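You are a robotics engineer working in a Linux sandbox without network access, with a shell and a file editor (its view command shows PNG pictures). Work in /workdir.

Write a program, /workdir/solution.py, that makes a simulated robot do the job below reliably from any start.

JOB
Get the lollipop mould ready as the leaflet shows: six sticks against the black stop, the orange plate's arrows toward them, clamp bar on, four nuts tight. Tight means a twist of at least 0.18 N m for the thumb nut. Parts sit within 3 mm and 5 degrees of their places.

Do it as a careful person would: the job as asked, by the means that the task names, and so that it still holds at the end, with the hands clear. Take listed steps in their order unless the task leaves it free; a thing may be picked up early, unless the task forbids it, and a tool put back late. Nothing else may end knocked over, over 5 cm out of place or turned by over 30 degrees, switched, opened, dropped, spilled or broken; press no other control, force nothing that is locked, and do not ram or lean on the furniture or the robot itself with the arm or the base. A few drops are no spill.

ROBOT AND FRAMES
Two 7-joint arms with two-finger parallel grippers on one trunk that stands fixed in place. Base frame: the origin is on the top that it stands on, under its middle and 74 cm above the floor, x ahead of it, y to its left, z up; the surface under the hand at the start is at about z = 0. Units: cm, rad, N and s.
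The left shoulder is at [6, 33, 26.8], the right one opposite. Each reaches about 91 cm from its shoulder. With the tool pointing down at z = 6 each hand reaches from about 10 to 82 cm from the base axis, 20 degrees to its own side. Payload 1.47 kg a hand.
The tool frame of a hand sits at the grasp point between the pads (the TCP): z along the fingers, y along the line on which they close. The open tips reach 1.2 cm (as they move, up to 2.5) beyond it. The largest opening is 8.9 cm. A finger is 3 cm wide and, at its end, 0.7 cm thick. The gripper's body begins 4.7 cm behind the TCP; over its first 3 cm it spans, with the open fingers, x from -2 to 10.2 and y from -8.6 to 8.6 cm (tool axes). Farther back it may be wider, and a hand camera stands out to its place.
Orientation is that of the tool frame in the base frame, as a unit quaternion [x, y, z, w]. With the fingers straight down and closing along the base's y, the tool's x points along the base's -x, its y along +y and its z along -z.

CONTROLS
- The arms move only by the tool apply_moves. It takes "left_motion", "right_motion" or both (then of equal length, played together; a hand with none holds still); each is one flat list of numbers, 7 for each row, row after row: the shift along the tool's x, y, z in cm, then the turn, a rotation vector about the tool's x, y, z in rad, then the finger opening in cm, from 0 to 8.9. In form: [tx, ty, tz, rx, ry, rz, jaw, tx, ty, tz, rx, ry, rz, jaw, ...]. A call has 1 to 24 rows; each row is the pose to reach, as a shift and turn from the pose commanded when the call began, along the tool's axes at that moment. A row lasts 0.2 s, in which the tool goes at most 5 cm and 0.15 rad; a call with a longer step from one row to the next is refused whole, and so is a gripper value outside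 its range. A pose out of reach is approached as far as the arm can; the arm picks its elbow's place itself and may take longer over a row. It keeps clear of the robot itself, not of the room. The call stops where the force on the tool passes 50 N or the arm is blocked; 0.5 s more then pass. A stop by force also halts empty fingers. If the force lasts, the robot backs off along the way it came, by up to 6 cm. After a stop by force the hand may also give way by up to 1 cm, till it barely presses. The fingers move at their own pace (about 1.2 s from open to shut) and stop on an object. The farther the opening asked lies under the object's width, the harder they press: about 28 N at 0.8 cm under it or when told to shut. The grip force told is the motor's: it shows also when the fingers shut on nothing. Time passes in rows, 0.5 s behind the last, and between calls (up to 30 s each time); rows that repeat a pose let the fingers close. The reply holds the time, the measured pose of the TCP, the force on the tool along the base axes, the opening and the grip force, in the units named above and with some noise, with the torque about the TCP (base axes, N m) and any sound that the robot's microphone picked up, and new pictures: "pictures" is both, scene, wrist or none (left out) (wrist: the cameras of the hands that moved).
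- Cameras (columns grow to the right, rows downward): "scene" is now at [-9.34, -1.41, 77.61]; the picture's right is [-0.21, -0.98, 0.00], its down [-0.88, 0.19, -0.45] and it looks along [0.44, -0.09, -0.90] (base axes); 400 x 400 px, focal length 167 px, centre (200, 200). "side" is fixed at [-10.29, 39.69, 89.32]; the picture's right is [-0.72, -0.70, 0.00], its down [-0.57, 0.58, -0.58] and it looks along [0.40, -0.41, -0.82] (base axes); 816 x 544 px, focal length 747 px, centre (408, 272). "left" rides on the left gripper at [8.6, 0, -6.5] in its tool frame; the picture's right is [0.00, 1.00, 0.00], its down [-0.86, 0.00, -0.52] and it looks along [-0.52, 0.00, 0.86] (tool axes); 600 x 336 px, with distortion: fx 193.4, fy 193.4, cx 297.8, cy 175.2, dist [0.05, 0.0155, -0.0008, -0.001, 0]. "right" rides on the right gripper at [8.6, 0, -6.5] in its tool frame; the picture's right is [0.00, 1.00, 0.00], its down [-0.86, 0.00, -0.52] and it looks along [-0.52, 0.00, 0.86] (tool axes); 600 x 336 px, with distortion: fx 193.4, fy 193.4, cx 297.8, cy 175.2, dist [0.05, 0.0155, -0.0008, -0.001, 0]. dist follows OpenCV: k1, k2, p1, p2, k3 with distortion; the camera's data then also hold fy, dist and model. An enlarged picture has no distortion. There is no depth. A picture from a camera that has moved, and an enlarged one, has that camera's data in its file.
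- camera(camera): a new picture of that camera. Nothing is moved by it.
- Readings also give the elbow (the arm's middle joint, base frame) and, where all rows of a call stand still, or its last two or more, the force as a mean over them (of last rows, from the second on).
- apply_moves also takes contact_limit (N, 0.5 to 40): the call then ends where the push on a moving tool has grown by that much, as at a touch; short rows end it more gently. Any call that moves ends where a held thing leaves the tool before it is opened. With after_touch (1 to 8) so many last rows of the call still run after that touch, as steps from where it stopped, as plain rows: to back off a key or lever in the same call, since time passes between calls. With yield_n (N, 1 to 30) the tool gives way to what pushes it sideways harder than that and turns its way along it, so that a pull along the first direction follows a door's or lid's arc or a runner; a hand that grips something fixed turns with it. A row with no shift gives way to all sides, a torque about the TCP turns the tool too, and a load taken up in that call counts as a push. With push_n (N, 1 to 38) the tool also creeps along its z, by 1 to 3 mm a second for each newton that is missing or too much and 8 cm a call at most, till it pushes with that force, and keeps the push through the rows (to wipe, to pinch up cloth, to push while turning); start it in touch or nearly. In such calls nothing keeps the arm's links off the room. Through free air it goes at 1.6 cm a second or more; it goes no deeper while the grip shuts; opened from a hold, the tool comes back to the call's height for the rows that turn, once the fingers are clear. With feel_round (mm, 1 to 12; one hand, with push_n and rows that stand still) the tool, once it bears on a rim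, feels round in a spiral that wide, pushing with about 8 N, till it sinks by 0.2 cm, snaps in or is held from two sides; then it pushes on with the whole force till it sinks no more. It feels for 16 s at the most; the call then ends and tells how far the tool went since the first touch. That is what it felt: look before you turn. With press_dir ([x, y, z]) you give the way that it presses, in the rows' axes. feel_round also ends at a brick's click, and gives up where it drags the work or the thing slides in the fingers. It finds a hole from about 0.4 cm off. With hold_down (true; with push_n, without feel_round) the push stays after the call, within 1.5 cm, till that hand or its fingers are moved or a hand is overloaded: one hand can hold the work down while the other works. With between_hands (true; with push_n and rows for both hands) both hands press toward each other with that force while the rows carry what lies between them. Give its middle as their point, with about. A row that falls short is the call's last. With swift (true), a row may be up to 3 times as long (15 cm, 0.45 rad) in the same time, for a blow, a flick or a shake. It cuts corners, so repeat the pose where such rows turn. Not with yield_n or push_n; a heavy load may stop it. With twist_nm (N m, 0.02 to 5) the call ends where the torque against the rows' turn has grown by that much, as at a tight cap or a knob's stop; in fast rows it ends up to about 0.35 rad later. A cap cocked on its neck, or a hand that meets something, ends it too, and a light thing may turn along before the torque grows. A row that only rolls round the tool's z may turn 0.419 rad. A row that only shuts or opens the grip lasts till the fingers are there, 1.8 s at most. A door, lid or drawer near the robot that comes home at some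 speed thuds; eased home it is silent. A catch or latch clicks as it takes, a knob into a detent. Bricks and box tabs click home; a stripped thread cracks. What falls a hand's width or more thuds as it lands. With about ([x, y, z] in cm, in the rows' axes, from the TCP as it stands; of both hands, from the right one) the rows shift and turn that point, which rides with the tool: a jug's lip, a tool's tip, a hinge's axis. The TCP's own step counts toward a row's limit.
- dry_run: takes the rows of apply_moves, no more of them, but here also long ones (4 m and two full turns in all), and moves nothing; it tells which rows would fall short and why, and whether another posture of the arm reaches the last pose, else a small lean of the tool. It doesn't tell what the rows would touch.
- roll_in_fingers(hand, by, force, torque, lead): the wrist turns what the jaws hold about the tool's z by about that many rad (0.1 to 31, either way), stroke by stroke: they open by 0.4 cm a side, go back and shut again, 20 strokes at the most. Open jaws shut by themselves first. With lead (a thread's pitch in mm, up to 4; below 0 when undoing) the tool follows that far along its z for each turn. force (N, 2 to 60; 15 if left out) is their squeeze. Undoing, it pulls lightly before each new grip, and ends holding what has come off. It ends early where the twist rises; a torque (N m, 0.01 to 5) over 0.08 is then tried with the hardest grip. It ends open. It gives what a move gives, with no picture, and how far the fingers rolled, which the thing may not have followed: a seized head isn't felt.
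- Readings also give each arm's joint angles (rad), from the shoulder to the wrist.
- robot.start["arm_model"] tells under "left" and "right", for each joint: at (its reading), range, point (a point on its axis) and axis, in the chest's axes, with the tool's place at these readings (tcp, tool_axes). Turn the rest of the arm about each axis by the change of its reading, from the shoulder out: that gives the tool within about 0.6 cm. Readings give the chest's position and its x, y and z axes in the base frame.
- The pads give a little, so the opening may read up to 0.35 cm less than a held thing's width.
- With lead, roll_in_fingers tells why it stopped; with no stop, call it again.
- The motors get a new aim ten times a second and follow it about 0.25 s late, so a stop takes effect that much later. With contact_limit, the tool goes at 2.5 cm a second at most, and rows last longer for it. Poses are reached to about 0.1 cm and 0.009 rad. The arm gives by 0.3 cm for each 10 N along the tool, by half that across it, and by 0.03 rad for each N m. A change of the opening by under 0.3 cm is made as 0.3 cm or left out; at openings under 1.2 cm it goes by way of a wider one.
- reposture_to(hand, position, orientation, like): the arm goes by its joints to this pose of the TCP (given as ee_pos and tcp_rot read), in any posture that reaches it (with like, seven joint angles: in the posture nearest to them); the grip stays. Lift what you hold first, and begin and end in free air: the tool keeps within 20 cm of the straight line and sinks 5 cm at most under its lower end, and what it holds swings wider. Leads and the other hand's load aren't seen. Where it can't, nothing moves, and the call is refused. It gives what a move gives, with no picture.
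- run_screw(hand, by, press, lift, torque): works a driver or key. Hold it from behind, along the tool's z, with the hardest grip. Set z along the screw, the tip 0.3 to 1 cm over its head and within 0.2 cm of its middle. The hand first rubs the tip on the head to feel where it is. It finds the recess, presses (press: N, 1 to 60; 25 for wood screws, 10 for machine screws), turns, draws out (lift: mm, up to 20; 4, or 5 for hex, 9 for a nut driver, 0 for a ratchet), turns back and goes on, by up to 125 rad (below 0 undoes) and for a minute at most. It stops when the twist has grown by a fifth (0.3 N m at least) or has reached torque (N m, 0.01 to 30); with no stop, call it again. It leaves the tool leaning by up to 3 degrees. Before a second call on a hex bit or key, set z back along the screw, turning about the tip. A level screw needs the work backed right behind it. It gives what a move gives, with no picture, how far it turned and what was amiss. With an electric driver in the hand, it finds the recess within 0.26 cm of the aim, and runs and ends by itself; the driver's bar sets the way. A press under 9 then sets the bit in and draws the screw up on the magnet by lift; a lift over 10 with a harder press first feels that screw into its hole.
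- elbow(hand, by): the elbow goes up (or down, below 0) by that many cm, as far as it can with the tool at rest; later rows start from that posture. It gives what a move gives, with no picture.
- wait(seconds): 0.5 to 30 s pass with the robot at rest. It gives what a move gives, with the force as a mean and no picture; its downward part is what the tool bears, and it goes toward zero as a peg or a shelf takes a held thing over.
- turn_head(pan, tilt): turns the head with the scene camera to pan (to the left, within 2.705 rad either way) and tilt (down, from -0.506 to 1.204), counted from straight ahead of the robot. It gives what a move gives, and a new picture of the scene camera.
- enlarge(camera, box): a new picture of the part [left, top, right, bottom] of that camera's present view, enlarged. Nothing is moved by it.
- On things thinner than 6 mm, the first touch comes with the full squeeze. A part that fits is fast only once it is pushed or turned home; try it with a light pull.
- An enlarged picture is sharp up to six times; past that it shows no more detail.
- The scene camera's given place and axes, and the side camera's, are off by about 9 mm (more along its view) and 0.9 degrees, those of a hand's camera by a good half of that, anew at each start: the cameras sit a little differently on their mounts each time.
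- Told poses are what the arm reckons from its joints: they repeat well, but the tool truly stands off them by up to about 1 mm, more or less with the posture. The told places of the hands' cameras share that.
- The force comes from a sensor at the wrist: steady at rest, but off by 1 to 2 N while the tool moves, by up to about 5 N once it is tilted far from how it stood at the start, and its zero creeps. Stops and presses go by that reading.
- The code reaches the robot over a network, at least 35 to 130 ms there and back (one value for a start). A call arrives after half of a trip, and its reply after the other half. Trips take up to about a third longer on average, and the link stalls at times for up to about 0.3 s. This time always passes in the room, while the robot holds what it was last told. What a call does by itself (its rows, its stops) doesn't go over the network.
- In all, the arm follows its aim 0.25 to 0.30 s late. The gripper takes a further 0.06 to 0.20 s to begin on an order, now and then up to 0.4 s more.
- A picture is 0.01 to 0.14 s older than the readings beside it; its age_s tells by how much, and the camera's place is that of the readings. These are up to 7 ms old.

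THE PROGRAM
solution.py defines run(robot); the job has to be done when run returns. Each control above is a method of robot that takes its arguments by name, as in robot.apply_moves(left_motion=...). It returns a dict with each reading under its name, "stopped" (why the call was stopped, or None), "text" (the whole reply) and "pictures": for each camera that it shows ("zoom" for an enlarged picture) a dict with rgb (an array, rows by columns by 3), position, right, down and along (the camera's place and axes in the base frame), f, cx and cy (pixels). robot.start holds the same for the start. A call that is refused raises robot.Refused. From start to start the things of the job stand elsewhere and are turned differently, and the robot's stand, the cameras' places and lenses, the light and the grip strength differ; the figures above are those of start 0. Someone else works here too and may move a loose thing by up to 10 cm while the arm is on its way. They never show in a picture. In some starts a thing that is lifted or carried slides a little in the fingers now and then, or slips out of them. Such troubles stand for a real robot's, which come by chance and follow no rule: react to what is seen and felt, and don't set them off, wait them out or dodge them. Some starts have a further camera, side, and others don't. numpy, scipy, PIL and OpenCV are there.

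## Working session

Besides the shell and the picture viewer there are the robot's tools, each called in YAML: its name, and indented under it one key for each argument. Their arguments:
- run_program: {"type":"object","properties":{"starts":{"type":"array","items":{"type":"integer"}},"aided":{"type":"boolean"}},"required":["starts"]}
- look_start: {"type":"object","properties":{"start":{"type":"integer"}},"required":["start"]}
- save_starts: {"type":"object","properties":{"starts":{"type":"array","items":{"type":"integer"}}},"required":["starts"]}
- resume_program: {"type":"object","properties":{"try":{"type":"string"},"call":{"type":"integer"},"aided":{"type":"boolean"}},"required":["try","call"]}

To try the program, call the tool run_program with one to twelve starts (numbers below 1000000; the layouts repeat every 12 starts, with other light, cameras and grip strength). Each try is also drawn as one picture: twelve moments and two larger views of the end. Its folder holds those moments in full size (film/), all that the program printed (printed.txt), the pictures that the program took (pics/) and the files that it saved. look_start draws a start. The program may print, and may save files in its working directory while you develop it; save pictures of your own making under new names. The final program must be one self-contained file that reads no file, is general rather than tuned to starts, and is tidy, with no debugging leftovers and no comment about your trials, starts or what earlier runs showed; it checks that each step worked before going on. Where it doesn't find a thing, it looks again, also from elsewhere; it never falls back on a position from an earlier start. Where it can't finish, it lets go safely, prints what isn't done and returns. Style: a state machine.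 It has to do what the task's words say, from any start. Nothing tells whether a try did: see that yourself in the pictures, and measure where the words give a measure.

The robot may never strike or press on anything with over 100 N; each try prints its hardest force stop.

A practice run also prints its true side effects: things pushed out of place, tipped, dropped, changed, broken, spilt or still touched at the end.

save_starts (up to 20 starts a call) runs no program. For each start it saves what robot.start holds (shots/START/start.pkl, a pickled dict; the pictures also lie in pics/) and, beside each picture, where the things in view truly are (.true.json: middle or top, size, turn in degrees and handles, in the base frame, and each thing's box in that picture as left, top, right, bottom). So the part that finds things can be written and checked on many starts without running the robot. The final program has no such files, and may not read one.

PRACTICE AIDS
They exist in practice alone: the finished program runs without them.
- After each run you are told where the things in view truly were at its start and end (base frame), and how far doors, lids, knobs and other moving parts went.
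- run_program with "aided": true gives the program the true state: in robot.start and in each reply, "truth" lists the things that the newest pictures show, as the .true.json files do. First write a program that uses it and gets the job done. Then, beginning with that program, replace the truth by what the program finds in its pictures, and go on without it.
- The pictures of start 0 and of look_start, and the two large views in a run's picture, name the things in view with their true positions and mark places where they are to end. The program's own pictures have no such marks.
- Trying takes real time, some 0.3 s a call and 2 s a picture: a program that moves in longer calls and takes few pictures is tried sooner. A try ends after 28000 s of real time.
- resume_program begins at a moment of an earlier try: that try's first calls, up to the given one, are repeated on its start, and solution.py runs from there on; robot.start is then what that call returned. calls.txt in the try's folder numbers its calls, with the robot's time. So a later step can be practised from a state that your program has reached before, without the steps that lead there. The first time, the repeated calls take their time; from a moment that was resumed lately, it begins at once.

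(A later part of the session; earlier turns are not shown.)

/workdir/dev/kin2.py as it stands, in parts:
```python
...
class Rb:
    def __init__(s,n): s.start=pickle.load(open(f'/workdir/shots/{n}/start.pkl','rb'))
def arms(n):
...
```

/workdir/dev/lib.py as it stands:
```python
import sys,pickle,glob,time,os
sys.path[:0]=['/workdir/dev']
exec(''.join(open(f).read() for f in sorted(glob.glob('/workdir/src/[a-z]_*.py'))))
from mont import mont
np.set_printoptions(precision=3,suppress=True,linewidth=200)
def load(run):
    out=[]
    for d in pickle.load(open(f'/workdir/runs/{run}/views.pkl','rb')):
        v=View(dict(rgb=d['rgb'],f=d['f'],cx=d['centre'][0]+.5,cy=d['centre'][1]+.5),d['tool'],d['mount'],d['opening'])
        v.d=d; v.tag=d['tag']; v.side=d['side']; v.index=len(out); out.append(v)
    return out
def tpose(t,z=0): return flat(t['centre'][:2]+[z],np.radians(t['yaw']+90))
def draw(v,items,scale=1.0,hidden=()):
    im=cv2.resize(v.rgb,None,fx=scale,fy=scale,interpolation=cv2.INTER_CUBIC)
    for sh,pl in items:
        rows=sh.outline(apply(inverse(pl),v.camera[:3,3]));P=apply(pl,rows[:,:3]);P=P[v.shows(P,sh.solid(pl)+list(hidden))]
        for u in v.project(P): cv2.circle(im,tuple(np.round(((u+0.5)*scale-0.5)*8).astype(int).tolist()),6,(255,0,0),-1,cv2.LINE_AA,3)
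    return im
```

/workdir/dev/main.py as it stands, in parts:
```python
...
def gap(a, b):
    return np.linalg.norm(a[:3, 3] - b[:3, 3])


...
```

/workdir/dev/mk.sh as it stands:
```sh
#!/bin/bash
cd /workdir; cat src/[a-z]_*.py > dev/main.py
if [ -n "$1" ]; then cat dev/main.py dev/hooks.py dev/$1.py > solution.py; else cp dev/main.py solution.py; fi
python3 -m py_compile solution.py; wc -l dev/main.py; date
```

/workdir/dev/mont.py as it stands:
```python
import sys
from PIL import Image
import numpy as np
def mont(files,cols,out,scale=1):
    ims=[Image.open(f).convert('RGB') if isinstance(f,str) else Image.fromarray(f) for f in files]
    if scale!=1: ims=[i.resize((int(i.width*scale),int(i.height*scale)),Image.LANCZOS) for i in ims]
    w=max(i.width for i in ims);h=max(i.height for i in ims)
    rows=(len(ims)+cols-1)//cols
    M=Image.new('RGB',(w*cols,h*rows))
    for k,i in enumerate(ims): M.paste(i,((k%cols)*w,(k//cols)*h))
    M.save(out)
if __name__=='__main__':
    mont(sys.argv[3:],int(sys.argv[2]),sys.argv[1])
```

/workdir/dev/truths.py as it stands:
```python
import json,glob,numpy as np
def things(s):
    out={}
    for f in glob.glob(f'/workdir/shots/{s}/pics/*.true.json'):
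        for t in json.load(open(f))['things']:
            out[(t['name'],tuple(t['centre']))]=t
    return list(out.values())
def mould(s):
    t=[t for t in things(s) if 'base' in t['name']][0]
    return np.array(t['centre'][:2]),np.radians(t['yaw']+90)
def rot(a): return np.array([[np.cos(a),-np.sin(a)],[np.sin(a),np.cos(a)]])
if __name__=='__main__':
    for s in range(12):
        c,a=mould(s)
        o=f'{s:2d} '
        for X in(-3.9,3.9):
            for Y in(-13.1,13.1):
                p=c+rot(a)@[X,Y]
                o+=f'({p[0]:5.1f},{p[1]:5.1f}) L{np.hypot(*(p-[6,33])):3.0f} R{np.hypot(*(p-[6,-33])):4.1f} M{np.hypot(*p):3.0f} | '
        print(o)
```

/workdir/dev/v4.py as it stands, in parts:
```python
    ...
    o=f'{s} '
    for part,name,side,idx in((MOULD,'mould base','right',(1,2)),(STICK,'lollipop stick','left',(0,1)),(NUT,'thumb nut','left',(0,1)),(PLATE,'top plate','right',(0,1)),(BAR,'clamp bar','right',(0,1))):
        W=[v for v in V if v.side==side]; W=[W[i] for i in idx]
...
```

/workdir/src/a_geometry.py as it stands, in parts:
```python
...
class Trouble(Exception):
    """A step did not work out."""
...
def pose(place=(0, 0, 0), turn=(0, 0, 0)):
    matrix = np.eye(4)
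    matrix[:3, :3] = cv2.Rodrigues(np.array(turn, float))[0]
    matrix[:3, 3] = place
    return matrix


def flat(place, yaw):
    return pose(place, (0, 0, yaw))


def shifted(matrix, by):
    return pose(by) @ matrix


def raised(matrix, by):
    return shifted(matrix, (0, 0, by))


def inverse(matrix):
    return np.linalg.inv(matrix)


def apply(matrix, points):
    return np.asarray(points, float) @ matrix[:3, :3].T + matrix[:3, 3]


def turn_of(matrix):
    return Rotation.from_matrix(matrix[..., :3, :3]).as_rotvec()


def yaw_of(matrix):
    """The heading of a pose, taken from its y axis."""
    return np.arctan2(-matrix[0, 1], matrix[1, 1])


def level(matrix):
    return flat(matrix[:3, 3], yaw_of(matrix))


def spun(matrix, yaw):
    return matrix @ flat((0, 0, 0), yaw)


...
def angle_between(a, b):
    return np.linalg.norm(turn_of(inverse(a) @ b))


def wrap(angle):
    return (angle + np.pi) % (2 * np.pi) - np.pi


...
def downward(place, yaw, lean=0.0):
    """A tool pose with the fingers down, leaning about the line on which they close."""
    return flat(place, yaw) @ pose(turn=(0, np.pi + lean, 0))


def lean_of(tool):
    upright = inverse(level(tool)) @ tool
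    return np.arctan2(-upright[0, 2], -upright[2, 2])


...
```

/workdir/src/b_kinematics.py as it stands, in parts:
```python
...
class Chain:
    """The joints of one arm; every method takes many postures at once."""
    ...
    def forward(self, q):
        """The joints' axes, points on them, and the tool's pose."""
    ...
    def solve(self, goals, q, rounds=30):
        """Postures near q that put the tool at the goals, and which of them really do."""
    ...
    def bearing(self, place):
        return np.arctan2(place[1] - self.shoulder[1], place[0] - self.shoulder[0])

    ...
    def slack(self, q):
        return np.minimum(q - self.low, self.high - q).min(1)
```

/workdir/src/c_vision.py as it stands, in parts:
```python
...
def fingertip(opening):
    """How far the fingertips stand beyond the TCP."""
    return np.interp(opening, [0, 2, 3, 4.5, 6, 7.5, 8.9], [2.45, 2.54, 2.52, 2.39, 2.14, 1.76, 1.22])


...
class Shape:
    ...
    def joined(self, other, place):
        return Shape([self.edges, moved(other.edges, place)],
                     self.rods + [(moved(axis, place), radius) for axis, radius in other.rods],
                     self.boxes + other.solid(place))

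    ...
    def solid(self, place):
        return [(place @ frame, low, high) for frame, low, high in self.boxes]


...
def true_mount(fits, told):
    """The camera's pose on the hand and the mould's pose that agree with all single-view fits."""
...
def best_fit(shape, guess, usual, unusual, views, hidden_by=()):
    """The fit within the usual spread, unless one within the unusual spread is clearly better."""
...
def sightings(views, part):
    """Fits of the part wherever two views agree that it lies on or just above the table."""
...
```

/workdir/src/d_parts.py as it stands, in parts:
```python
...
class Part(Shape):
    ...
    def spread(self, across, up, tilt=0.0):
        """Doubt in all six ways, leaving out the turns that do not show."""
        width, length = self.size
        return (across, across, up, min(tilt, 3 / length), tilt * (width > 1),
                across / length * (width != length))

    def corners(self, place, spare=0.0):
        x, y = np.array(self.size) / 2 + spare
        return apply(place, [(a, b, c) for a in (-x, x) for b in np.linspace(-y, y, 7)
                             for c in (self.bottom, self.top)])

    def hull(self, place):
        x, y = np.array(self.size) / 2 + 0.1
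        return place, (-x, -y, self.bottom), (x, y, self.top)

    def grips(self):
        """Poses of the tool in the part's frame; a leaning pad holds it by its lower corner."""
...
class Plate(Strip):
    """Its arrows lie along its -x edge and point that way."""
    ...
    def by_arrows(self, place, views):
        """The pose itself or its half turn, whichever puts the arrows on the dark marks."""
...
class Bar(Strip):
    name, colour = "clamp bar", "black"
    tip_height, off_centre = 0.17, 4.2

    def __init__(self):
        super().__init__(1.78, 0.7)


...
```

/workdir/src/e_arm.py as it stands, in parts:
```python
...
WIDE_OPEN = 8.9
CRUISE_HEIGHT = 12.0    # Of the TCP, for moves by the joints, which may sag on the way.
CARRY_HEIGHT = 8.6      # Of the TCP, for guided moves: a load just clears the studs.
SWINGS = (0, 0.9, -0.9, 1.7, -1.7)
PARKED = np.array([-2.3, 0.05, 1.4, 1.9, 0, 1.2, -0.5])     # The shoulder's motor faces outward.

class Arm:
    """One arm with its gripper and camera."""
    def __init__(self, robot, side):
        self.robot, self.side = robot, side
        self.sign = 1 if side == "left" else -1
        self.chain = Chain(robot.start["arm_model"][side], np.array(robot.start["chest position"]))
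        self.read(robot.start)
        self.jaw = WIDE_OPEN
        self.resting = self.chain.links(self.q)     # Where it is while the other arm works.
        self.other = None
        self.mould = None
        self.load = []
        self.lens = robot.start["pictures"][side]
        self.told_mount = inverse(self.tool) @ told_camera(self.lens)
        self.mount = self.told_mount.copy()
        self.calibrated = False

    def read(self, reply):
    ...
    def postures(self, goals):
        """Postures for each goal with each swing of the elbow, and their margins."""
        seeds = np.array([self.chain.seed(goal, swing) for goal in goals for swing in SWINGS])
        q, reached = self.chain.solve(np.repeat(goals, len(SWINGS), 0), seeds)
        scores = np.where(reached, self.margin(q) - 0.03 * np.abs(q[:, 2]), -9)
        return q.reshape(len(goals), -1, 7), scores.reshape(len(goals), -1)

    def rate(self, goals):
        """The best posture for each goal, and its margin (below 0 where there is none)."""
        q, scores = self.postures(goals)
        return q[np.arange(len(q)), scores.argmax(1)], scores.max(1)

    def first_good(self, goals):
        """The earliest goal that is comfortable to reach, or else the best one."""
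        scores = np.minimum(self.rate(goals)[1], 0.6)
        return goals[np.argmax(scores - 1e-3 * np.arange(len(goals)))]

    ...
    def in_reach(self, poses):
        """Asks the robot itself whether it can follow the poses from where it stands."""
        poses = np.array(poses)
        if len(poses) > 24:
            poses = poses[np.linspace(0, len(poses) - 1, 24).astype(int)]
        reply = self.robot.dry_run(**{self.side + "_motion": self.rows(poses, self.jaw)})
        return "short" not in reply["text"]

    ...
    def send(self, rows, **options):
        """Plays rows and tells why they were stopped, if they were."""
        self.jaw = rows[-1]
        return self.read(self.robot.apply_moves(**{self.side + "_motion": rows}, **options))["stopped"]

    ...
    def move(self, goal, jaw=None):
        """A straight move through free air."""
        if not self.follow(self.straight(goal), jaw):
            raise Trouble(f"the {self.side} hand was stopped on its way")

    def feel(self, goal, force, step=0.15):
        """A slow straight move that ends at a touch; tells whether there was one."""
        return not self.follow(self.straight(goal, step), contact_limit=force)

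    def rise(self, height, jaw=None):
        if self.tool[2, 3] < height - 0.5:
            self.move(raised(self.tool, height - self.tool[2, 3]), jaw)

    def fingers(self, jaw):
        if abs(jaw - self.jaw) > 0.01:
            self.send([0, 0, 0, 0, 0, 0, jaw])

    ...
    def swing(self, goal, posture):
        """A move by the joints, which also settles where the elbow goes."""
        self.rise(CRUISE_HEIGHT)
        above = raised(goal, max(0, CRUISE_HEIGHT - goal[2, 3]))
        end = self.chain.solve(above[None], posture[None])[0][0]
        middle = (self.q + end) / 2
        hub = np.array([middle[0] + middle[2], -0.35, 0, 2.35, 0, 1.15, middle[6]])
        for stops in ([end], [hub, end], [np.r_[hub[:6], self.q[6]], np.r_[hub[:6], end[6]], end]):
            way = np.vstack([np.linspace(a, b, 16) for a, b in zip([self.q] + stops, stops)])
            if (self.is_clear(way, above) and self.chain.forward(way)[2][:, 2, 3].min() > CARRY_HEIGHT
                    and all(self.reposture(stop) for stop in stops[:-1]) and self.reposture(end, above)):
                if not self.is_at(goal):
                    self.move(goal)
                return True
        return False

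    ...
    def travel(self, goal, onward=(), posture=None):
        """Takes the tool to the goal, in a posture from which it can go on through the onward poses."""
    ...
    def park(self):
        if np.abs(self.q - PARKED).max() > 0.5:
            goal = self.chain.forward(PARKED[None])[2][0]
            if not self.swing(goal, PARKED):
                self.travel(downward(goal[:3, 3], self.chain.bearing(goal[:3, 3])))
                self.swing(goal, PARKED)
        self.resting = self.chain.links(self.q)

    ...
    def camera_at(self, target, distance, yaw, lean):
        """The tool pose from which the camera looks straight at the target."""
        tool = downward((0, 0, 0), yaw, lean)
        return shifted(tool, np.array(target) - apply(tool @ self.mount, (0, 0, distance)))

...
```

```bash
cd /workdir && python3 - <<'EOF'
s=open('src/e_arm.py').read()
s=s.replace("PARKED = np.array([-2.3, 0.05, 1.4, 1.9, 0, 1.2, -0.5]) ","PARKED = np.array([-2.3, 0.05, 1.5, 2.25, 0, 0.85, -0.5])")
a=s.index("        middle = (self.q + end) / 2"); b=s.index("            way = np.vstack(")
s=s[:a]+'''        first, last = (np.array([self.chain.sense * np.clip(self.chain.bearing(tool[:3, 3]), -1, 1),
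                                 -0.5, 0, 2.45, 0, 1.2, q[6]])
                       for tool, q in ((self.tool, self.q), (goal, end)))
        for stops in ([end], [(first + last) / 2, end], [first, end], [last, end], [first, last, end]):
'''+s[b:]
open('src/e_arm.py','w').write(s)
EOF
cat > src/f_job.py <<'EOF'
# ----------------------------------------------------------------------------------------- job

# Places (x, y toward the hand's own side, yaw) from which a hand looks over the table.
STATIONS = [(30, 14, 0.3), (30, 42, 0.5), (24, -4, 0), (32, 24, 1.5), (30, -4, -1.4), (32, 50, 1.4)]
# Views of the mould (y on it, yaw, lean, distance) that tell where a camera sits on its hand.
CALIBRATION_VIEWS = [(0, 0, 0.3, 24), (-7, 0.9, 0, 20), (7, 1.8, 0, 20), (0, 2.8, 0.25, 20)]
# Where to try (x, y in the part's frame) if holes and studs miss each other.
RETRY_OFFSETS = [(0, 0), (0, 0), (0, 0.15), (0, -0.15), (0.12, 0), (-0.12, 0)]
TIGHT = 0.2             # N m; the job asks for 0.18.
TRIES = 7               # For each step.


class Step:
    """One part to put on: where it belongs on the mould, and where it is let go."""

    def __init__(self, part, seat, name):
        self.part, self.seat, self.name = part, pose(seat), name
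        self.failures = 0
        self.placed = None      # Its measured pose on the mould, once it is on.


class Job:
    """A state machine: each state is a method that returns the next state."""

    def __init__(self, robot):
        self.robot = robot
        self.left, self.right = Arm(robot, "left"), Arm(robot, "right")
        self.left.other, self.right.other = self.right, self.left
        self.arm = self.left
        self.todo = [Step(STICK, (STOP_FACE + 5, y, 2.0), f"stick {n}") for n, y in enumerate(SLOTS, 1)]
        self.todo += [Step(PLATE, (3.9, 0, 2.0), PLATE.name), Step(BAR, (-3.9, 0, 2.3), BAR.name)]
        self.todo += [Step(NUT, (x, y, STUD_TOP - 0.3), f"nut {n}") for n, (x, y) in enumerate(STUDS, 1)]
        self.done = []
        self.mould = None       # Its pose.
        self.assembly = MOULD   # Its shape, with all that has been put on.
        self.known = []         # Poses of loose parts of the kind that is needed now.
        self.loose = None       # The one of them that is being fetched.
        self.grip = None        # The tool's pose in that part's frame.
        self.holding = False
        self.target = None      # Where the part is to go, in the base frame.

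    def run(self):
        state = self.prepare
        while state:
            try:
                state = state()
            except (Trouble, self.robot.Refused) as trouble:
                if not self.todo or state == self.give_up:
                    break
                print(f"{self.step.name}: {trouble}")
                self.step.failures += 1
                state = self.recover if self.step.failures < TRIES else self.give_up
        print("Not done: " + ", ".join(step.name for step in self.todo) if self.todo
              else "The mould is ready.")

    @property
    def step(self):
        return self.todo[0]

    @property
    def part(self):
        return self.step.part

    def seat(self):
        return level(self.mould @ self.step.seat)

    # States

    def prepare(self):
        """Clears the view with both arms and finds the mould."""
        for arm in (self.right, self.left) if self.right.tool[1, 3] < -25 else (self.left, self.right):
            arm.park()
        self.find_mould()
        return self.find

    def find(self):
        """Finds a loose part for this step and settles the hand and the grip for it."""
        hands = [self.right, self.left] if isinstance(self.part, Strip) else [self.left, self.right]
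        wanted = sum(step.part is self.part for step in self.todo) if self.part is NUT else 1
        for arm in hands:
            if not self.known:
                self.take_turn(arm)
                self.known = self.survey(self.part, wanted)
        if not self.known:
            raise Trouble("no such part is in sight")
        arm, self.grip, index, turn = self.choose_grip(hands)
        self.loose = spun(self.known.pop(index), turn)
        self.take_turn(arm)
        return self.approach

    def approach(self):
        """Goes above the part and looks at it closely."""
        arm, part = self.arm, self.part
        arm.fingers(part.size[0] + part.room + 3 * isinstance(part, Strip) * (part is BAR))
        pick = self.loose @ self.grip
        arm.travel(raised(pick, CRUISE_HEIGHT - pick[2, 3]), [pick])
        view = arm.look(part.corners(self.loose, 1.5))
        fit = best_fit(part, self.loose, part.spread(1.0, 0.4), part.spread(1.3, 1.5, 0.2), [view])
        if fit.support < 0.6 or part is PLATE and angle_between(
                PLATE.by_arrows(fit.place, [view]), fit.place) > 1:
            raise Trouble("it is not where it was seen")
        self.loose = fit.place
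        return self.pick

    def pick(self):
        """Takes the part and lifts it."""
        arm, part = self.arm, self.part
        pick = self.loose @ self.grip
        tips = apply(pick, [(side, 0, fingertip(part.size[0])) for side in (-1.5, 1.5)])
        pick = raised(pick, max(0, 0.08 - tips[:, 2].min()))
        arm.move(raised(pick, part.top - part.tip_height + 0.6), jaw=part.size[0] + part.room)
        if arm.feel(pick, 5, step=0.3):
            if arm.tool[2, 3] > pick[2, 3] + 0.45:
                raise Trouble("the fingers met something on the way down")
            arm.move(raised(arm.tool, 0.1))
        arm.fingers(max(0, part.size[0] - 0.9))
        if not self.has_hold():
            raise Trouble("the fingers did not get hold of it")
        self.grip = shifted(self.grip, (0, 0, arm.tool[2, 3] - (self.loose @ self.grip)[2, 3]))
        self.holding = True
        width, length = part.size
        arm.load = [(*apply(inverse(self.grip), (0, y, 0)), width / 2)
                    for y in np.linspace(-1, 1, 5) * (length - width) / 2]
        arm.rise(CARRY_HEIGHT)
        return self.carry

    def carry(self):
        """Brings the part over its place, and measures that place."""
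        arm, part = self.arm, self.part
        arm.rise(CARRY_HEIGHT)
        seats = [spun(self.seat(), turn) for turn in part.turns]
        q, scores = arm.rate([seat @ self.grip for seat in seats])
        self.target = seats[np.argmax(np.minimum(scores, 0.7) - 0.04 * np.abs(q[:, 6] - arm.q[6]))]
        put = self.target @ self.grip
        aside = self.mould[:3, 0] * 7 * (part is PLATE)
        arm.travel(shifted(put, aside + (0, 0, max(CARRY_HEIGHT - put[2, 3], 3))), [put])
        before = self.mould
        self.track_mould()
        self.target = level(self.mould @ inverse(before) @ self.target)
        if gap(before, self.mould) > 2:
            return self.carry
        if part is NUT:
            self.target[:3, 3] = self.find_stud() - (0, 0, 0.3)
        return self.lower

    def lower(self):
        """Lines the part up and lowers it till it rests."""
        arm, part = self.arm, self.part
        self.measure_grip()
        offset = (*RETRY_OFFSETS[self.step.failures % len(RETRY_OFFSETS)], 0)
        seat = self.target @ pose(offset if part is not STICK else (0, 0, 0))
        if part is STICK:
            seat = shifted(seat, 0.12 * self.mould[:3, 0])
        put = seat @ self.grip
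        entry = {STICK: 0.9, NUT: 0.7}.get(part, STUD_TOP + 0.5 - self.step.seat[2, 3])
        arm.move(raised(put, arm.tool[2, 3] - put[2, 3]))
        for _ in range(4):
            arm.move(raised(put, entry))
            miss = part.corners(arm.tool @ inverse(self.grip)) - part.corners(seat)
            if np.abs(miss[:, :2]).max() < 0.035:
                break
        arm.feel(raised(put, -0.25), 3.5, step=0.12 if part is NUT else 0.2)
        height = arm.tool[2, 3] - put[2, 3]
        if not self.has_hold():
            raise Trouble("it slipped out of the fingers")
        if height > (0.35 if isinstance(part, Strip) else 0.17):
            raise Trouble(f"it came to rest {10 * height:.0f} mm too high")
        if part is STICK:
            arm.feel(shifted(arm.tool, (0, 0, 0.03) - 0.15 * self.mould[:3, 0]), 2, step=0.06)
        return self.release

    def release(self):
        self.let_go()
        self.arm.rise(CRUISE_HEIGHT)
        return self.inspect

    def inspect(self):
        """Checks that the part sits where it belongs."""
        part = self.part
        view = self.arm.look(part.corners(self.target, 1.5 if part is NUT else 3))
        fit = best_fit(part, self.target, part.spread(0.4, 0.3), part.spread(1.2, 1.5, 0.15), [view],
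                       self.assembly.solid(self.mould))
        if fit.support < 0.5:
            raise Trouble("it is not to be seen in its place")
        miss = part.corners(fit.place) - part.corners(self.target)
        if np.abs(miss[:, :2]).max() > 0.25 or miss[:, 2].max() > 0.4:
            self.known.insert(0, fit.place)
            raise Trouble("it does not sit right")
        return self.screw if part is NUT else self.next_step

    def screw(self):
        """Turns the nut down its stud and tightens it."""
        arm, sweep = self.choose_sweep()
        self.take_turn(arm)
        driver = Driver(arm, self.target[:3, 3], *sweep)
        driver.run_down()
        driver.tighten()
        arm.rise(CRUISE_HEIGHT)
        self.target[2, 3] = driver.foot[2]
        return self.next_step

    def next_step(self):
        step = self.todo.pop(0)
        self.assembly = self.assembly.joined(step.part, inverse(self.mould) @ self.target)
        if not self.todo:
            return self.finish
        if self.part is not step.part:
            self.known = []
        return self.find

    def recover(self):
        """Starts the step again from wherever the trouble has left it."""
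        if self.holding and self.has_hold():
            return self.carry
        self.let_go()
        self.arm.rise(CRUISE_HEIGHT)
        self.known = []
        return self.find if self.mould is not None else self.prepare

    def give_up(self):
        """Sets down what is held where it came from."""
        if self.holding and self.has_hold():
            pick = self.loose @ self.grip
            self.arm.travel(raised(pick, CARRY_HEIGHT - pick[2, 3]), [pick])
            self.arm.feel(raised(pick, -2.5), 4, step=0.3)
        self.let_go()
        return self.finish

    def finish(self):
        self.arm.park()

    # Hands

    def take_turn(self, arm):
        """Makes this the working arm."""
        if arm is not self.arm:
            self.arm.park()
            self.arm = arm
        arm.mould = self.mould
        if not arm.calibrated:
            self.calibrate()

    def has_hold(self):
        return abs(self.arm.width - self.part.size[0]) < 0.3 and self.arm.jaw < self.part.size[0]

    def let_go(self):
        self.arm.fingers(max(self.arm.jaw, self.part.size[0] + (0.55 if self.part is BAR else 0.9)))
        self.holding, self.arm.load = False, []

    def choose_grip(self, hands):
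        """The arm, grip, known part and turn of it with which both pick and put are easiest."""
        part, options = self.part, []
        for arm in hands:
            for grip in part.grips():
                puts = arm.rate([spun(self.seat(), turn) @ grip for turn in part.turns])[1]
                ways = [(index, turn) for index in range(len(self.known)) for turn in part.turns]
                q, picks = arm.rate([spun(self.known[index], turn) @ grip for index, turn in ways])
                scores = (np.minimum(picks, min(puts.max(), 0.7)) - 0.02 * np.abs(q[:, 6])
                          - 0.5 * abs(lean_of(grip)) - 0.2 * (arm is not hands[0]))
                if min(picks[scores.argmax()], puts.max()) > 0.05:
                    options.append((scores.max(), arm, grip, *ways[scores.argmax()]))
            if options and max(option[0] for option in options) > 0.4:
                break
        if not options:
            raise Trouble("no hand can take it to its place")
        return max(options, key=lambda option: option[0])[1:]

    def choose_sweep(self):
        """The arm, and the lean, yaws and posture with which it turns this nut down soonest."""
        options = []
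        for arm in (self.arm, self.arm.other):
            arm.mould = self.mould
            for lean in NUT.leans:
                for first, last, posture in Driver.sweeps(arm, self.seat()[:3, 3], lean):
                    seconds = 40 * (2.6 / (first - last) + (2.7 if lean else 1)) + 40 * (arm is not self.arm)
                    options.append((seconds, arm, (lean, first, last, posture)))
                if options and min(option[0] for option in options) < 130:
                    break
        if not options:
            raise Trouble("no hand has room to turn it")
        return min(options, key=lambda option: option[0])[1:]

    # Eyes

    def survey(self, part, wanted):
        """Looks over the table, from one station after another, till enough parts are found."""
        arm, found = self.arm, []
        if not self.holding:
            arm.fingers(WIDE_OPEN)
        first = 1 if isinstance(part, Strip) else 0
        for x, y, yaw in STATIONS[first:] + STATIONS[:first]:
            views = []
            for back in (0, 6):
                arm.travel(arm.first_good([downward((x - back + out, arm.sign * (y - back), 27),
                                                    arm.sign * (yaw + turn), 0.4)
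                                           for out in (0, 5) for turn in (0, 0.5, -0.5)]))
                views.append(arm.look())
            for fit in sightings(views, part):
                place = PLATE.by_arrows(fit.place, views) if part is PLATE else fit.place
                taken = [self.mould @ step.seat for step in self.done if step.part is part]
                if all(gap(place, other) > 1.5 for other in found + taken):
                    found.append(place)
            if len(found) >= wanted:
                break
        return found

    def find_mould(self):
        mould, self.arm.mould = self.survey(MOULD, 1), None
        if not mould:
            raise Trouble("the mould is not in sight")
        self.mould = self.arm.mould = flat((*mould[0][:2, 3], 0), yaw_of(mould[0]))

    def calibrate(self):
        """Finds where the camera really sits on the hand, from several views of the mould."""
        arm, fits = self.arm, []
        arm.fingers(WIDE_OPEN)
        for y, yaw, lean, distance in CALIBRATION_VIEWS:
            arm.travel(arm.first_good([
                arm.camera_at(apply(self.mould, (0, arm.sign * y + aside, 2)), distance + more,
                              yaw_of(self.mould) + arm.sign * (yaw + turn), lean)
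                for more in (0, 4) for aside in (0, -5, 5) for turn in (0, 0.3, -0.3)]))
            view = arm.look(MOULD.corners(self.mould, 1.5))
            fit = Fit(self.assembly, self.mould, (1.6, 1.6, 1.3, 0.015, 0.015, 0.05), [view])
            fit = Fit(self.assembly, fit.place, (0.2, 0.2, 0.2, 0.02, 0.02, 0.01), [view])
            if fit.support > 0.6:
                fits.append(fit)
                arm.mount, self.mould, error = true_mount(fits, arm.told_mount)
        if len(fits) < 3 or error > 0.0015:
            arm.mount = arm.told_mount
            self.find_mould()
            raise Trouble("the views of the mould do not agree")
        arm.calibrated = True

    def track_mould(self):
        """Measures the mould anew from where the hand is; looks for it if it is not there."""
        arm = self.arm
        hidden = [self.part.hull(arm.tool @ inverse(self.grip))] if self.holding else []
        fit = best_fit(self.assembly, level(self.mould), (0.3, 0.3, 0.15, 0.002, 0.002, 0.015),
                       (1.8, 1.8, 0.2, 0.002, 0.002, 0.1),
                       [arm.look(MOULD.corners(self.mould, 1))], hidden)
        if fit.support < 0.5:
            self.find_mould()
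            raise Trouble("the mould was not where it had been")
        self.mould = arm.mould = fit.place

    def find_stud(self):
        """The top of the stud under the held nut, measured from two sides."""
        arm, top = self.arm, raised(self.target, 0.3)
        here = level(arm.tool @ inverse(self.grip))
        views = []
        for turns in (), (1.0, -1.0, 0.6, -0.6, 0):
            if turns:
                arm.travel(arm.first_good([spun(here, turn) @ self.grip for turn in turns]))
            views.append(arm.look(apply(top, [(x, y, 0) for x in (-1, 1) for y in (-1, 1)])))
        fit = Fit(STUD, top, (0.25, 0.25, 0.05, 0, 0, 0), views, [NUT.hull(here)])
        if fit.support < 0.4:
            raise Trouble("the stud cannot be made out")
        self.target = flat(self.target[:3, 3], yaw_of(arm.tool @ inverse(self.grip)))
        return fit.place[:3, 3]

    def measure_grip(self):
        """Measures how the part lies in the fingers."""
        arm, part = self.arm, self.part
        guess = arm.tool @ inverse(self.grip)
        near_end = [point for point in part.corners(guess, 0.5)
                    if apply(inverse(arm.tool), point)[0] > (-2 if part is STICK else -7)]
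        fit = best_fit(part, guess, np.minimum(part.spread(0.5, 0.2), (0.2, 0.5, 1, 0, 0, 0.01)),
                       np.minimum(part.spread(1.5, 0.5, 0.15), (0.3, 1.5, 1, 1, 0, 0.02)),
                       [arm.look(near_end)])
        if not self.has_hold() or fit.support < 0.45:
            raise Trouble("it cannot be made out in the fingers")
        self.grip = inverse(fit.place) @ arm.tool


def run(robot):
    Job(robot).run()
EOF
cat > src/ee_driver.py <<'EOF'
EOF
rm src/ee_driver.py; git -C /workdir status 2>/dev/null | head -1; mv src/f_job.py src/g_job.py
cat > src/f_driver.py <<'EOF'
# ------------------------------------------------------------------------------------ screwing

NUT_SEAT = 3.0          # Height of a tight nut's underside.
TIGHT = 0.2             # N m; the job asks for 0.18.


class Driver:
    """Turns a nut about its stud with strokes of the hand, from the first yaw to the last."""

    def __init__(self, arm, foot, lean, first, last, posture):
        self.arm, self.foot, self.lean = arm, foot.copy(), lean
        self.first, self.sweep, self.posture = first, first - last, posture
        self.grip = list(NUT.grips())[NUT.leans.index(lean)]
        self.turned = 0.0
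        self.slack_twist = 0.0

    @staticmethod
    def sweeps(arm, foot, lean):
        """Stretches (first yaw, last yaw, first posture) through which the hand can turn there."""
        grip = list(NUT.grips())[NUT.leans.index(lean)]
        yaws = -np.arange(0, 2 * np.pi, np.pi / 18)
        q, scores = arm.postures([flat((*foot[:2], NUT_SEAT), yaw) @ grip for yaw in yaws])
        for swing in range(len(SWINGS)):
            ring = np.roll(q[:, swing], -1, 0) - q[:, swing]
            good = scores[:, swing] > 0.3
            onward = np.tile(good & np.roll(good, -1) & (np.abs(ring).max(1) < 0.45), 2)
            for start in np.flatnonzero(onward[:len(yaws)] & ~np.roll(onward, 1)[:len(yaws)]):
                steps = min(np.argmin(onward[start:]), 28)
                if steps >= 3:
                    yield yaws[start], yaws[start] - steps * np.pi / 18, q[start, swing]

    def tool_at(self, turned):
        return flat(self.foot, self.first - turned) @ self.grip

    def turn_rows(self, angle, jaw, sink=0.0, step=None):
        """Rows that turn clockwise about the stud, and the point that they turn about."""
        to_tool = inverse(self.arm.tool)
        axis = to_tool[:3, :3] @ (0, 0, -1) if self.lean else np.array([0, 0, 1.0])
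        count = int(abs(angle) / (step or (0.14 if self.lean else 0.4))) + 1
        shares = np.arange(1, count + 1)[:, None] / count
        rows = np.c_[shares * sink * axis, shares * angle * axis, np.full(count, jaw)]
        return rows.ravel().tolist(), apply(to_tool, self.foot).tolist()

    def twist(self):
        """The torque with which the nut resists, about its stud."""
        lever = (self.arm.tool[:3, 3] - self.foot) / 100
        return (self.arm.torque + np.cross(lever, self.arm.force))[2] - self.slack_twist

    def angle(self):
        """How far the hand is into its stroke."""
        middle = self.sweep / 2
        return middle + wrap(yaw_of(self.tool_at(middle)) - yaw_of(self.arm.tool))

    def regrip(self):
        """Opens, goes back to the start of the stroke and shuts on the nut again."""
        arm, opening = self.arm, NUT.size[0] + 1.0
        arm.fingers(opening)
        if self.angle() > 0.05:
            rows, about = self.turn_rows(-self.angle(), opening)
            for part in np.array_split(np.reshape(rows, (-1, 7)), 1):
                arm.send(part.ravel().tolist(), about=about)
        if gap(arm.tool, self.tool_at(0)) > 0.04 or angle_between(arm.tool, self.tool_at(0)) > 0.02:
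            arm.move(self.tool_at(0))
        self.slack_twist += self.twist()
        arm.fingers(NUT.size[0] - 0.9)
        if abs(arm.width - NUT.size[0]) > 0.3:
            raise Trouble("the fingers did not find the nut on its stud")

    def stroke(self, angle, limit, step=None):
        """Turns the held nut on; tells whether it met resistance."""
        before = self.angle()
        sink = THREAD_PITCH * angle / (2 * np.pi) * (self.foot[2] > NUT_SEAT - 0.1)
        rows, about = self.turn_rows(angle, self.arm.jaw, sink, step)
        stopped = self.arm.send(rows, about=about, twist_nm=limit)
        turned = self.angle() - before
        self.turned += turned
        self.foot[2] -= sink * turned / angle
        return bool(stopped)

    def run_down(self):
        arm = self.arm
        arm.fingers(NUT.size[0] + NUT.room)
        arm.travel(raised(self.tool_at(0), 3.5), [self.tool_at(0)], self.posture)
        arm.move(raised(self.tool_at(0), 1.6))
        if arm.feel(self.tool_at(0), 5, step=0.3):
            raise Trouble("the fingers met something on the way down")
        if self.lean:
            self.sweep = min(self.sweep, 3.2)
        while self.sweep > 0.4 and not arm.in_reach(
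                [self.tool_at(turned) for turned in np.linspace(0, self.sweep, 16)[1:]]):
            self.sweep -= 0.3
        while self.turned < 9 * 2 * np.pi:
            self.regrip()
            if self.stroke(self.sweep, 0.1):
                return
        raise Trouble("the nut does not take its thread")

    def tighten(self):
        for _ in range(30):
            if self.twist() >= TIGHT:
                self.arm.fingers(NUT.size[0] + 1.0)
                return
            if self.angle() > self.sweep - 0.1:
                self.regrip()
            self.stroke(min(0.25, self.sweep - self.angle()), max(0.05, TIGHT + 0.03 - self.twist()), 0.05)
        raise Trouble("the nut does not get tight")

EOF
sed -i '/^TIGHT = 0.2 .*$/d' src/g_job.py; sed -i 's/^        step = self.todo.pop(0)$/        step = self.todo.pop(0)\n        self.done.append(step)/' src/g_job.py
cat > dev/hooks.py <<'EOF'


# ======== development hooks ========
import pickle, time, os, traceback
np.set_printoptions(precision=2, suppress=True, linewidth=200)
VIEWS=[]; NOW={'t':0,'truth':None,'tag':''}
def note(*a): print('   #',*a,file=NOW['spy'].f,flush=True)
def ps(T): return f"{np.round(T[:3,3],2).tolist()} y{np.degrees(yaw_of(T)):.1f} p{T[2,1]:.3f} r{T[2,0]:.3f}"
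class Spy:
    def __init__(s,r): s.r=r; s.start=r.start; s.Refused=r.Refused; s.f=open('trace.txt','w'); s.n=0; NOW['truth']=r.start.get('truth'); NOW['spy']=s
    def __getattr__(s,k):
        def call(**kw):
            t=time.time()
            try: rep=getattr(s.r,k)(**kw)
            except s.r.Refused as e:
                print('REFUSED',k,str(e)[:200],file=s.f,flush=True); raise
            s.n+=1
            if 'time' in rep: NOW['t']=rep['time']
            if rep.get('truth'): NOW['truth']=rep['truth']
            h=kw.get('hand') or ('left' if 'left_motion' in kw else 'right' if 'right_motion' in kw else None)
            o=f"{s.n} {NOW['t']:.1f} {k[:5]} "
            if k=='dry_run': o+=rep['text'].replace('\n',' ')[:200]
            elif h:
                T=pose(rep[h+'_ee_pos'],Rotation.from_quat(rep[h+'_tcp_rot']).as_rotvec())
                o+=f"{h[0].upper()}{len(kw.get(h+'_motion',[]))//7} {rep[h+'_ee_pos']} y{np.degrees(yaw_of(T)):.1f} l{lean_of(T):.2f} w{rep[h+'_grip_width']} g{rep[h+'_grip_force']} F{rep[h+'_contact_force']} T{rep[h+'_wrist_torque']} q{np.round(rep[h+'_joint angles'],1).tolist()} ".replace(', ',',')+rep['text'].split('head pan')[-1].partition('\n')[2].replace('\n',' ')[:200]
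            elif k=='enlarge': o+=f"{kw['box']} view{len(VIEWS)}"
            print(o,file=s.f,flush=True)
            return rep
        return call
_look=Arm.look
def look(self,*a,**k):
    v=_look(self,*a,**k)
    VIEWS.append(dict(tag=NOW['tag'],side=self.side,t=NOW['t'],truth=NOW['truth'],rgb=v.rgb,f=v.focal,centre=v.centre,tool=v.tool.copy(),mount=v.mount.copy(),told=self.told_mount,opening=v.opening,fits=[])); v.index=len(VIEWS)-1
    return v
Arm.look=look
_fit=Fit.__init__
def fit_init(self,shape,guess,spread,views,hidden_by=()):
    _fit(self,shape,guess,spread,views,hidden_by)
    name=getattr(shape,'name','stud' if shape is STUD else 'assembly')
    if len(views)==1 or name=='stud': note('fit',name,[v.index for v in views],f'sup {self.support:.2f}',ps(self.place),'d',np.round(self.change*(10,10,10,1e3,1e3,1e3),1).tolist())
    for v in views: VIEWS[v.index]['fits'].append(dict(name=name,guess=guess,place=self.place,spread=spread,support=self.support,hidden=list(hidden_by),shape=(shape.edges,shape.rods,shape.boxes) if name=='assembly' else None,views=[w.index for w in views]))
Fit.__init__=fit_init
def dump(): pickle.dump(VIEWS,open('views.pkl','wb'))
def _wrap(name):
    f=getattr(Job,name)
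    def g(self,*a,**k):
        NOW['tag']=(self.step.name if self.todo else '')+':'+name
        print('==',NOW['tag'],f"t={NOW['t']:.0f} call={NOW['spy'].n}",file=NOW['spy'].f,flush=True)
        try: r=f(self,*a,**k)
        except Trouble as e: note('TROUBLE',name,e); raise
        if name=='survey': note('found',[ps(p) for p in r])
        if name=='calibrate': d=inverse(self.arm.told_mount)@self.arm.mount; note('mount',d[:3,3],turn_of(d)*1e3,ps(self.mould))
        if name=='measure_grip': note('part in tool',ps(inverse(self.grip)))
        if name=='choose_sweep': note('sweep',r[0].side,np.round(r[1][:3],2))
        if name=='next_step' and STOP_AFTER and self.done[-1].name==STOP_AFTER: return None
        return r
    g.__name__=name
    setattr(Job,name,g)
STOP_AFTER=None
for _n in 'prepare find approach pick carry lower release inspect screw next_step recover give_up finish survey calibrate track_mould find_stud measure_grip choose_sweep'.split(): _wrap(_n)
def run(robot):
    t0=time.time()
    try: Job(Spy(robot)).run()
    except Exception: traceback.print_exc()
    finally: dump()
    print(f"sim {NOW['t']:.0f}s real {time.time()-t0:.0f}s")
EOF
echo "" > dev/t_none.py; dev/mk.sh t_none
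```

```text
1368 dev/main.py
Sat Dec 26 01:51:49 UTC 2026
```

```bash
cd /workdir/dev && cat > mock.py <<'EOF'
import lib,sys
from lib import *
from truths import things
class Refused(Exception): pass
class Mock:
    Refused=Refused
    def __init__(s,n):
        s.start=pickle.load(open(f'/workdir/shots/{n}/start.pkl','rb')); s.t=0; s.log=[]
        s.ch={h:Chain(s.start['arm_model'][h],np.array(s.start['chest position'])) for h in('left','right')}
        s.q={h:np.array(s.start[h+'_joint angles']) for h in s.ch}; s.w={h:8.9 for h in s.ch}; s.tz=0; s.turn=0; s.n={'r':0,'a':0,'short':0}
    def T(s,h): return s.ch[h].forward(s.q[h][None])[2][0]
    def rep(s,stopped=None):
        r={'stopped':stopped,'text':''}
        for h in s.ch:
            T=s.T(h); r.update({h+'_ee_pos':T[:3,3],h+'_tcp_rot':Rotation.from_matrix(T[:3,:3]).as_quat(),h+'_joint angles':s.q[h],h+'_grip_width':s.w[h],h+'_contact_force':[0,0,0],h+'_wrist_torque':[0,0,s.tz]})
        return r
    def play(s,kw,check):
        h='left' if 'left_motion' in kw else 'right'; rows=np.reshape(kw[h+'_motion'],(-1,7)); T=s.T(h); q=s.q[h]; A=pose(kw.get('about',(0,0,0))); last=T; ok=True
        assert len(rows)<=24,len(rows)
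        for r in rows:
            G=T@A@pose(r[:3],r[3:6])@inverse(A)
            if check: assert gap(G,last)<5.001 and angle_between(G,last)<(0.419 if abs(r[3])+abs(r[4])<1e-9 else 0.1501),(gap(G,last),angle_between(G,last))
            last=G; q,re=s.ch[h].solve(G[None],q[None],8); q=q[0]; ok&=bool(re[0]) and s.ch[h].slack(q[None])[0]>0
        return h,q,ok,rows
    def dry_run(s,**kw):
        ok=s.play(kw,False)[2]; s.n['short']+=not ok
        return {'text':'ok' if ok else 'short'}
    def apply_moves(s,**kw):
        h,q,ok,rows=s.play(kw,True); s.q[h]=q; s.t+=0.6+0.2*len(rows); s.n['a']+=1
        j=rows[-1,6]; w=s.job.part.size[0] if s.job.todo else 0; s.w[h]=max(j,w) if j<w else j
        if j>2.6: s.tz=0
        if 'twist_nm' in kw:
            s.turn+=np.linalg.norm(rows[-1,3:6])
            if s.turn>40: s.tz=0.22; s.turn=0; return s.rep('twist')
        return s.rep()
    def reposture_to(s,hand,position,like,orientation):
        q=np.array(like); s.t+=0.6+np.abs(q-s.q[hand]).max()/0.75; s.q[hand]=q; s.n['r']+=1; return s.rep()
class FFit:
    def __init__(s,shape,guess,*a,**k): s.place=guess; s.support=1
lib.Fit=FFit
Arm.look=lambda s,p=None:None
Plate.by_arrows=lambda s,p,v:p
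def go(n):
    T=things(n%12); r=Mock(n); J=Job(r); r.job=J
    def sight(views,part):
        nm={MOULD:'mould base',STICK:'lollipop stick',PLATE:'top plate',BAR:'clamp bar',NUT:'thumb nut'}[part]
        return [FFit(None,spun(tpose(t,part.rest_height),np.pi/2*(part is STICK))) for t in T if nm in t['name']]
    lib.sightings=sight; lib.true_mount=lambda f,t:(t,J.mould,0)
    o=[]
    cg=J.choose_grip; cs=J.choose_sweep
    def g(h): x=cg(h); o.append(f"{J.step.name[0]}{x[0].side[0].upper()}{lean_of(x[1]):.1f}".replace('-0.0','').replace('0.0','')); return x
    def w(): x=cs(); o.append(f"[{x[0].side[0].upper()}{x[1][0]} {x[1][1]-x[1][2]:.1f}]"); return x
    J.choose_grip=g; J.choose_sweep=w
    t0=time.time(); J.run(); print(n,f'sim {r.t:.0f} cpu {time.time()-t0:.0f}',r.n,' '.join(o))
for n in map(int,sys.argv[1:]): go(n)
EOF
(python3 mock.py 0 1 2 3 4 5 > o1.txt 2>&1 &  python3 mock.py 6 7 8 9 10 11 > o2.txt 2>&1; wait); cat o1.txt o2.txt | cut -c1-250
```

```text
clamp bar: the left hand cannot get to [ 26.  -36.5  12. ]
clamp bar: the left hand cannot get to [ 26.  -36.5  12. ]
clamp bar: the left hand cannot get to [ 26.  -36.5  12. ]
clamp bar: the left hand cannot get to [ 26.  -36.5  12. ]
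clamp bar: the left hand cannot get to [ 26.  -36.5  12. ]
clamp bar: the left hand cannot get to [ 26.  -36.5  12. ]
clamp bar: the left hand cannot get to [ 26.  -36.5  12. ]
Not done: clamp bar, nut 1, nut 2, nut 3, nut 4
0 sim 247 cpu 4 {'r': 34, 'a': 100, 'short': 0} sL sL sL sL sL sL oR cL cL cL cL cL cL cL
The mould is ready.
1 sim 632 cpu 8 {'r': 38, 'a': 320, 'short': 0} sL sL sL sL sL sL oR cL nL-0.3 [L0 4.9] nL-0.3 [L0 4.9] nL-0.3 [L0 4.9] nR-0.3 [R0 4.9]
clamp bar: the left hand cannot get to [ 18.8 -39.4  12. ]
clamp bar: the left hand cannot get to [ 18.8 -39.4  12. ]
clamp bar: the left hand cannot get to [ 18.8 -39.4  12. ]
clamp bar: the left hand cannot get to [ 18.8 -39.4  12. ]
clamp bar: the left hand cannot get to [ 18.8 -39.4  12. ]
clamp bar: the left hand cannot get to [ 18.8 -39.4  12. ]
clamp bar: the left hand cannot get to [ 18.8 -39.4  12. ]
Not done: clamp bar, nut 1, nut 2, nut 3, nut 4
2 sim 241 cpu 4 {'r': 33, 'a': 101, 'short': 0} sL sL sL sL sL sL oR0.3 cL0.5 cL0.5 cL0.5 cL0.5 cL0.5 cL0.5 cL0.5
The mould is ready.
3 sim 868 cpu 10 {'r': 36, 'a': 530, 'short': 0} sL sL sL sL sL sL oR cR0.3 nL [L0 4.9] nL-0.3 [L-0.5 1.4] nL-0.3 [L0 3.7] nL-0.5 [L0 1.0]
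The mould is ready.
4 sim 721 cpu 9 {'r': 34, 'a': 360, 'short': 0} sL sL sL sL sL sL oR cR nL [L0 4.9] nL-0.3 [L-0.5 2.3] nL-0.3 [L0 4.9] nL-0.5 [L0 4.4]
The mould is ready.
5 sim 630 cpu 8 {'r': 33, 'a': 347, 'short': 0} sL sL sL sL sL sL oR cR0.5 nL-0.3 [L0 4.9] nL-0.3 [L0 3.3] nL-0.3 [L0 4.9] nL-0.3 [L0 3.5]
The mould is ready.
6 sim 625 cpu 8 {'r': 40, 'a': 321, 'short': 0} sL sL sL sL sL sL oR0.3 cR0.5 nL [L0 4.9] nL-0.3 [L0 4.9] nL-0.3 [L0 4.9] nR-0.3 [R0 4.9]
The mould is ready.
7 sim 624 cpu 8 {'r': 37, 'a': 320, 'short': 0} sL sL sL sL sL sL oR cR nL [L0 4.9] nL-0.3 [L0 4.9] nL-0.3 [L0 4.9] nL-0.5 [L0 4.9]
The mould is ready.
8 sim 635 cpu 8 {'r': 39, 'a': 321, 'short': 0} sL sL sL sL sL sL oR cL nL [L0 4.9] nL-0.3 [L0 4.9] nL-0.5 [L0 4.9] nR-0.3 [R0 4.9]
The mould is ready.
9 sim 618 cpu 8 {'r': 35, 'a': 321, 'short': 0} sL sL sL sL sL sL oR cR nL [L0 4.9] nL-0.3 [L0 4.9] nL-0.3 [L0 4.9] nL-0.5 [L0 4.9]
stick 5: no hand can take it to its place
stick 5: no hand can take it to its place
stick 5: no hand can take it to its place
stick 5: no hand can take it to its place
stick 5: no hand can take it to its place
stick 5: no hand can take it to its place
stick 5: no hand can take it to its place
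Not done: stick 5, stick 6, orange plate, clamp bar, nut 1, nut 2, nut 3, nut 4
10 sim 131 cpu 2 {'r': 17, 'a': 68, 'short': 0} sL sL sL sL
The mould is ready.
11 sim 624 cpu 8 {'r': 38, 'a': 320, 'short': 0} sL sL sL sL sL sL oR cR nL [L0 4.9] nL [L0 4.9] nL [L0 4.9] nR-0.3 [R0 4.9]
```

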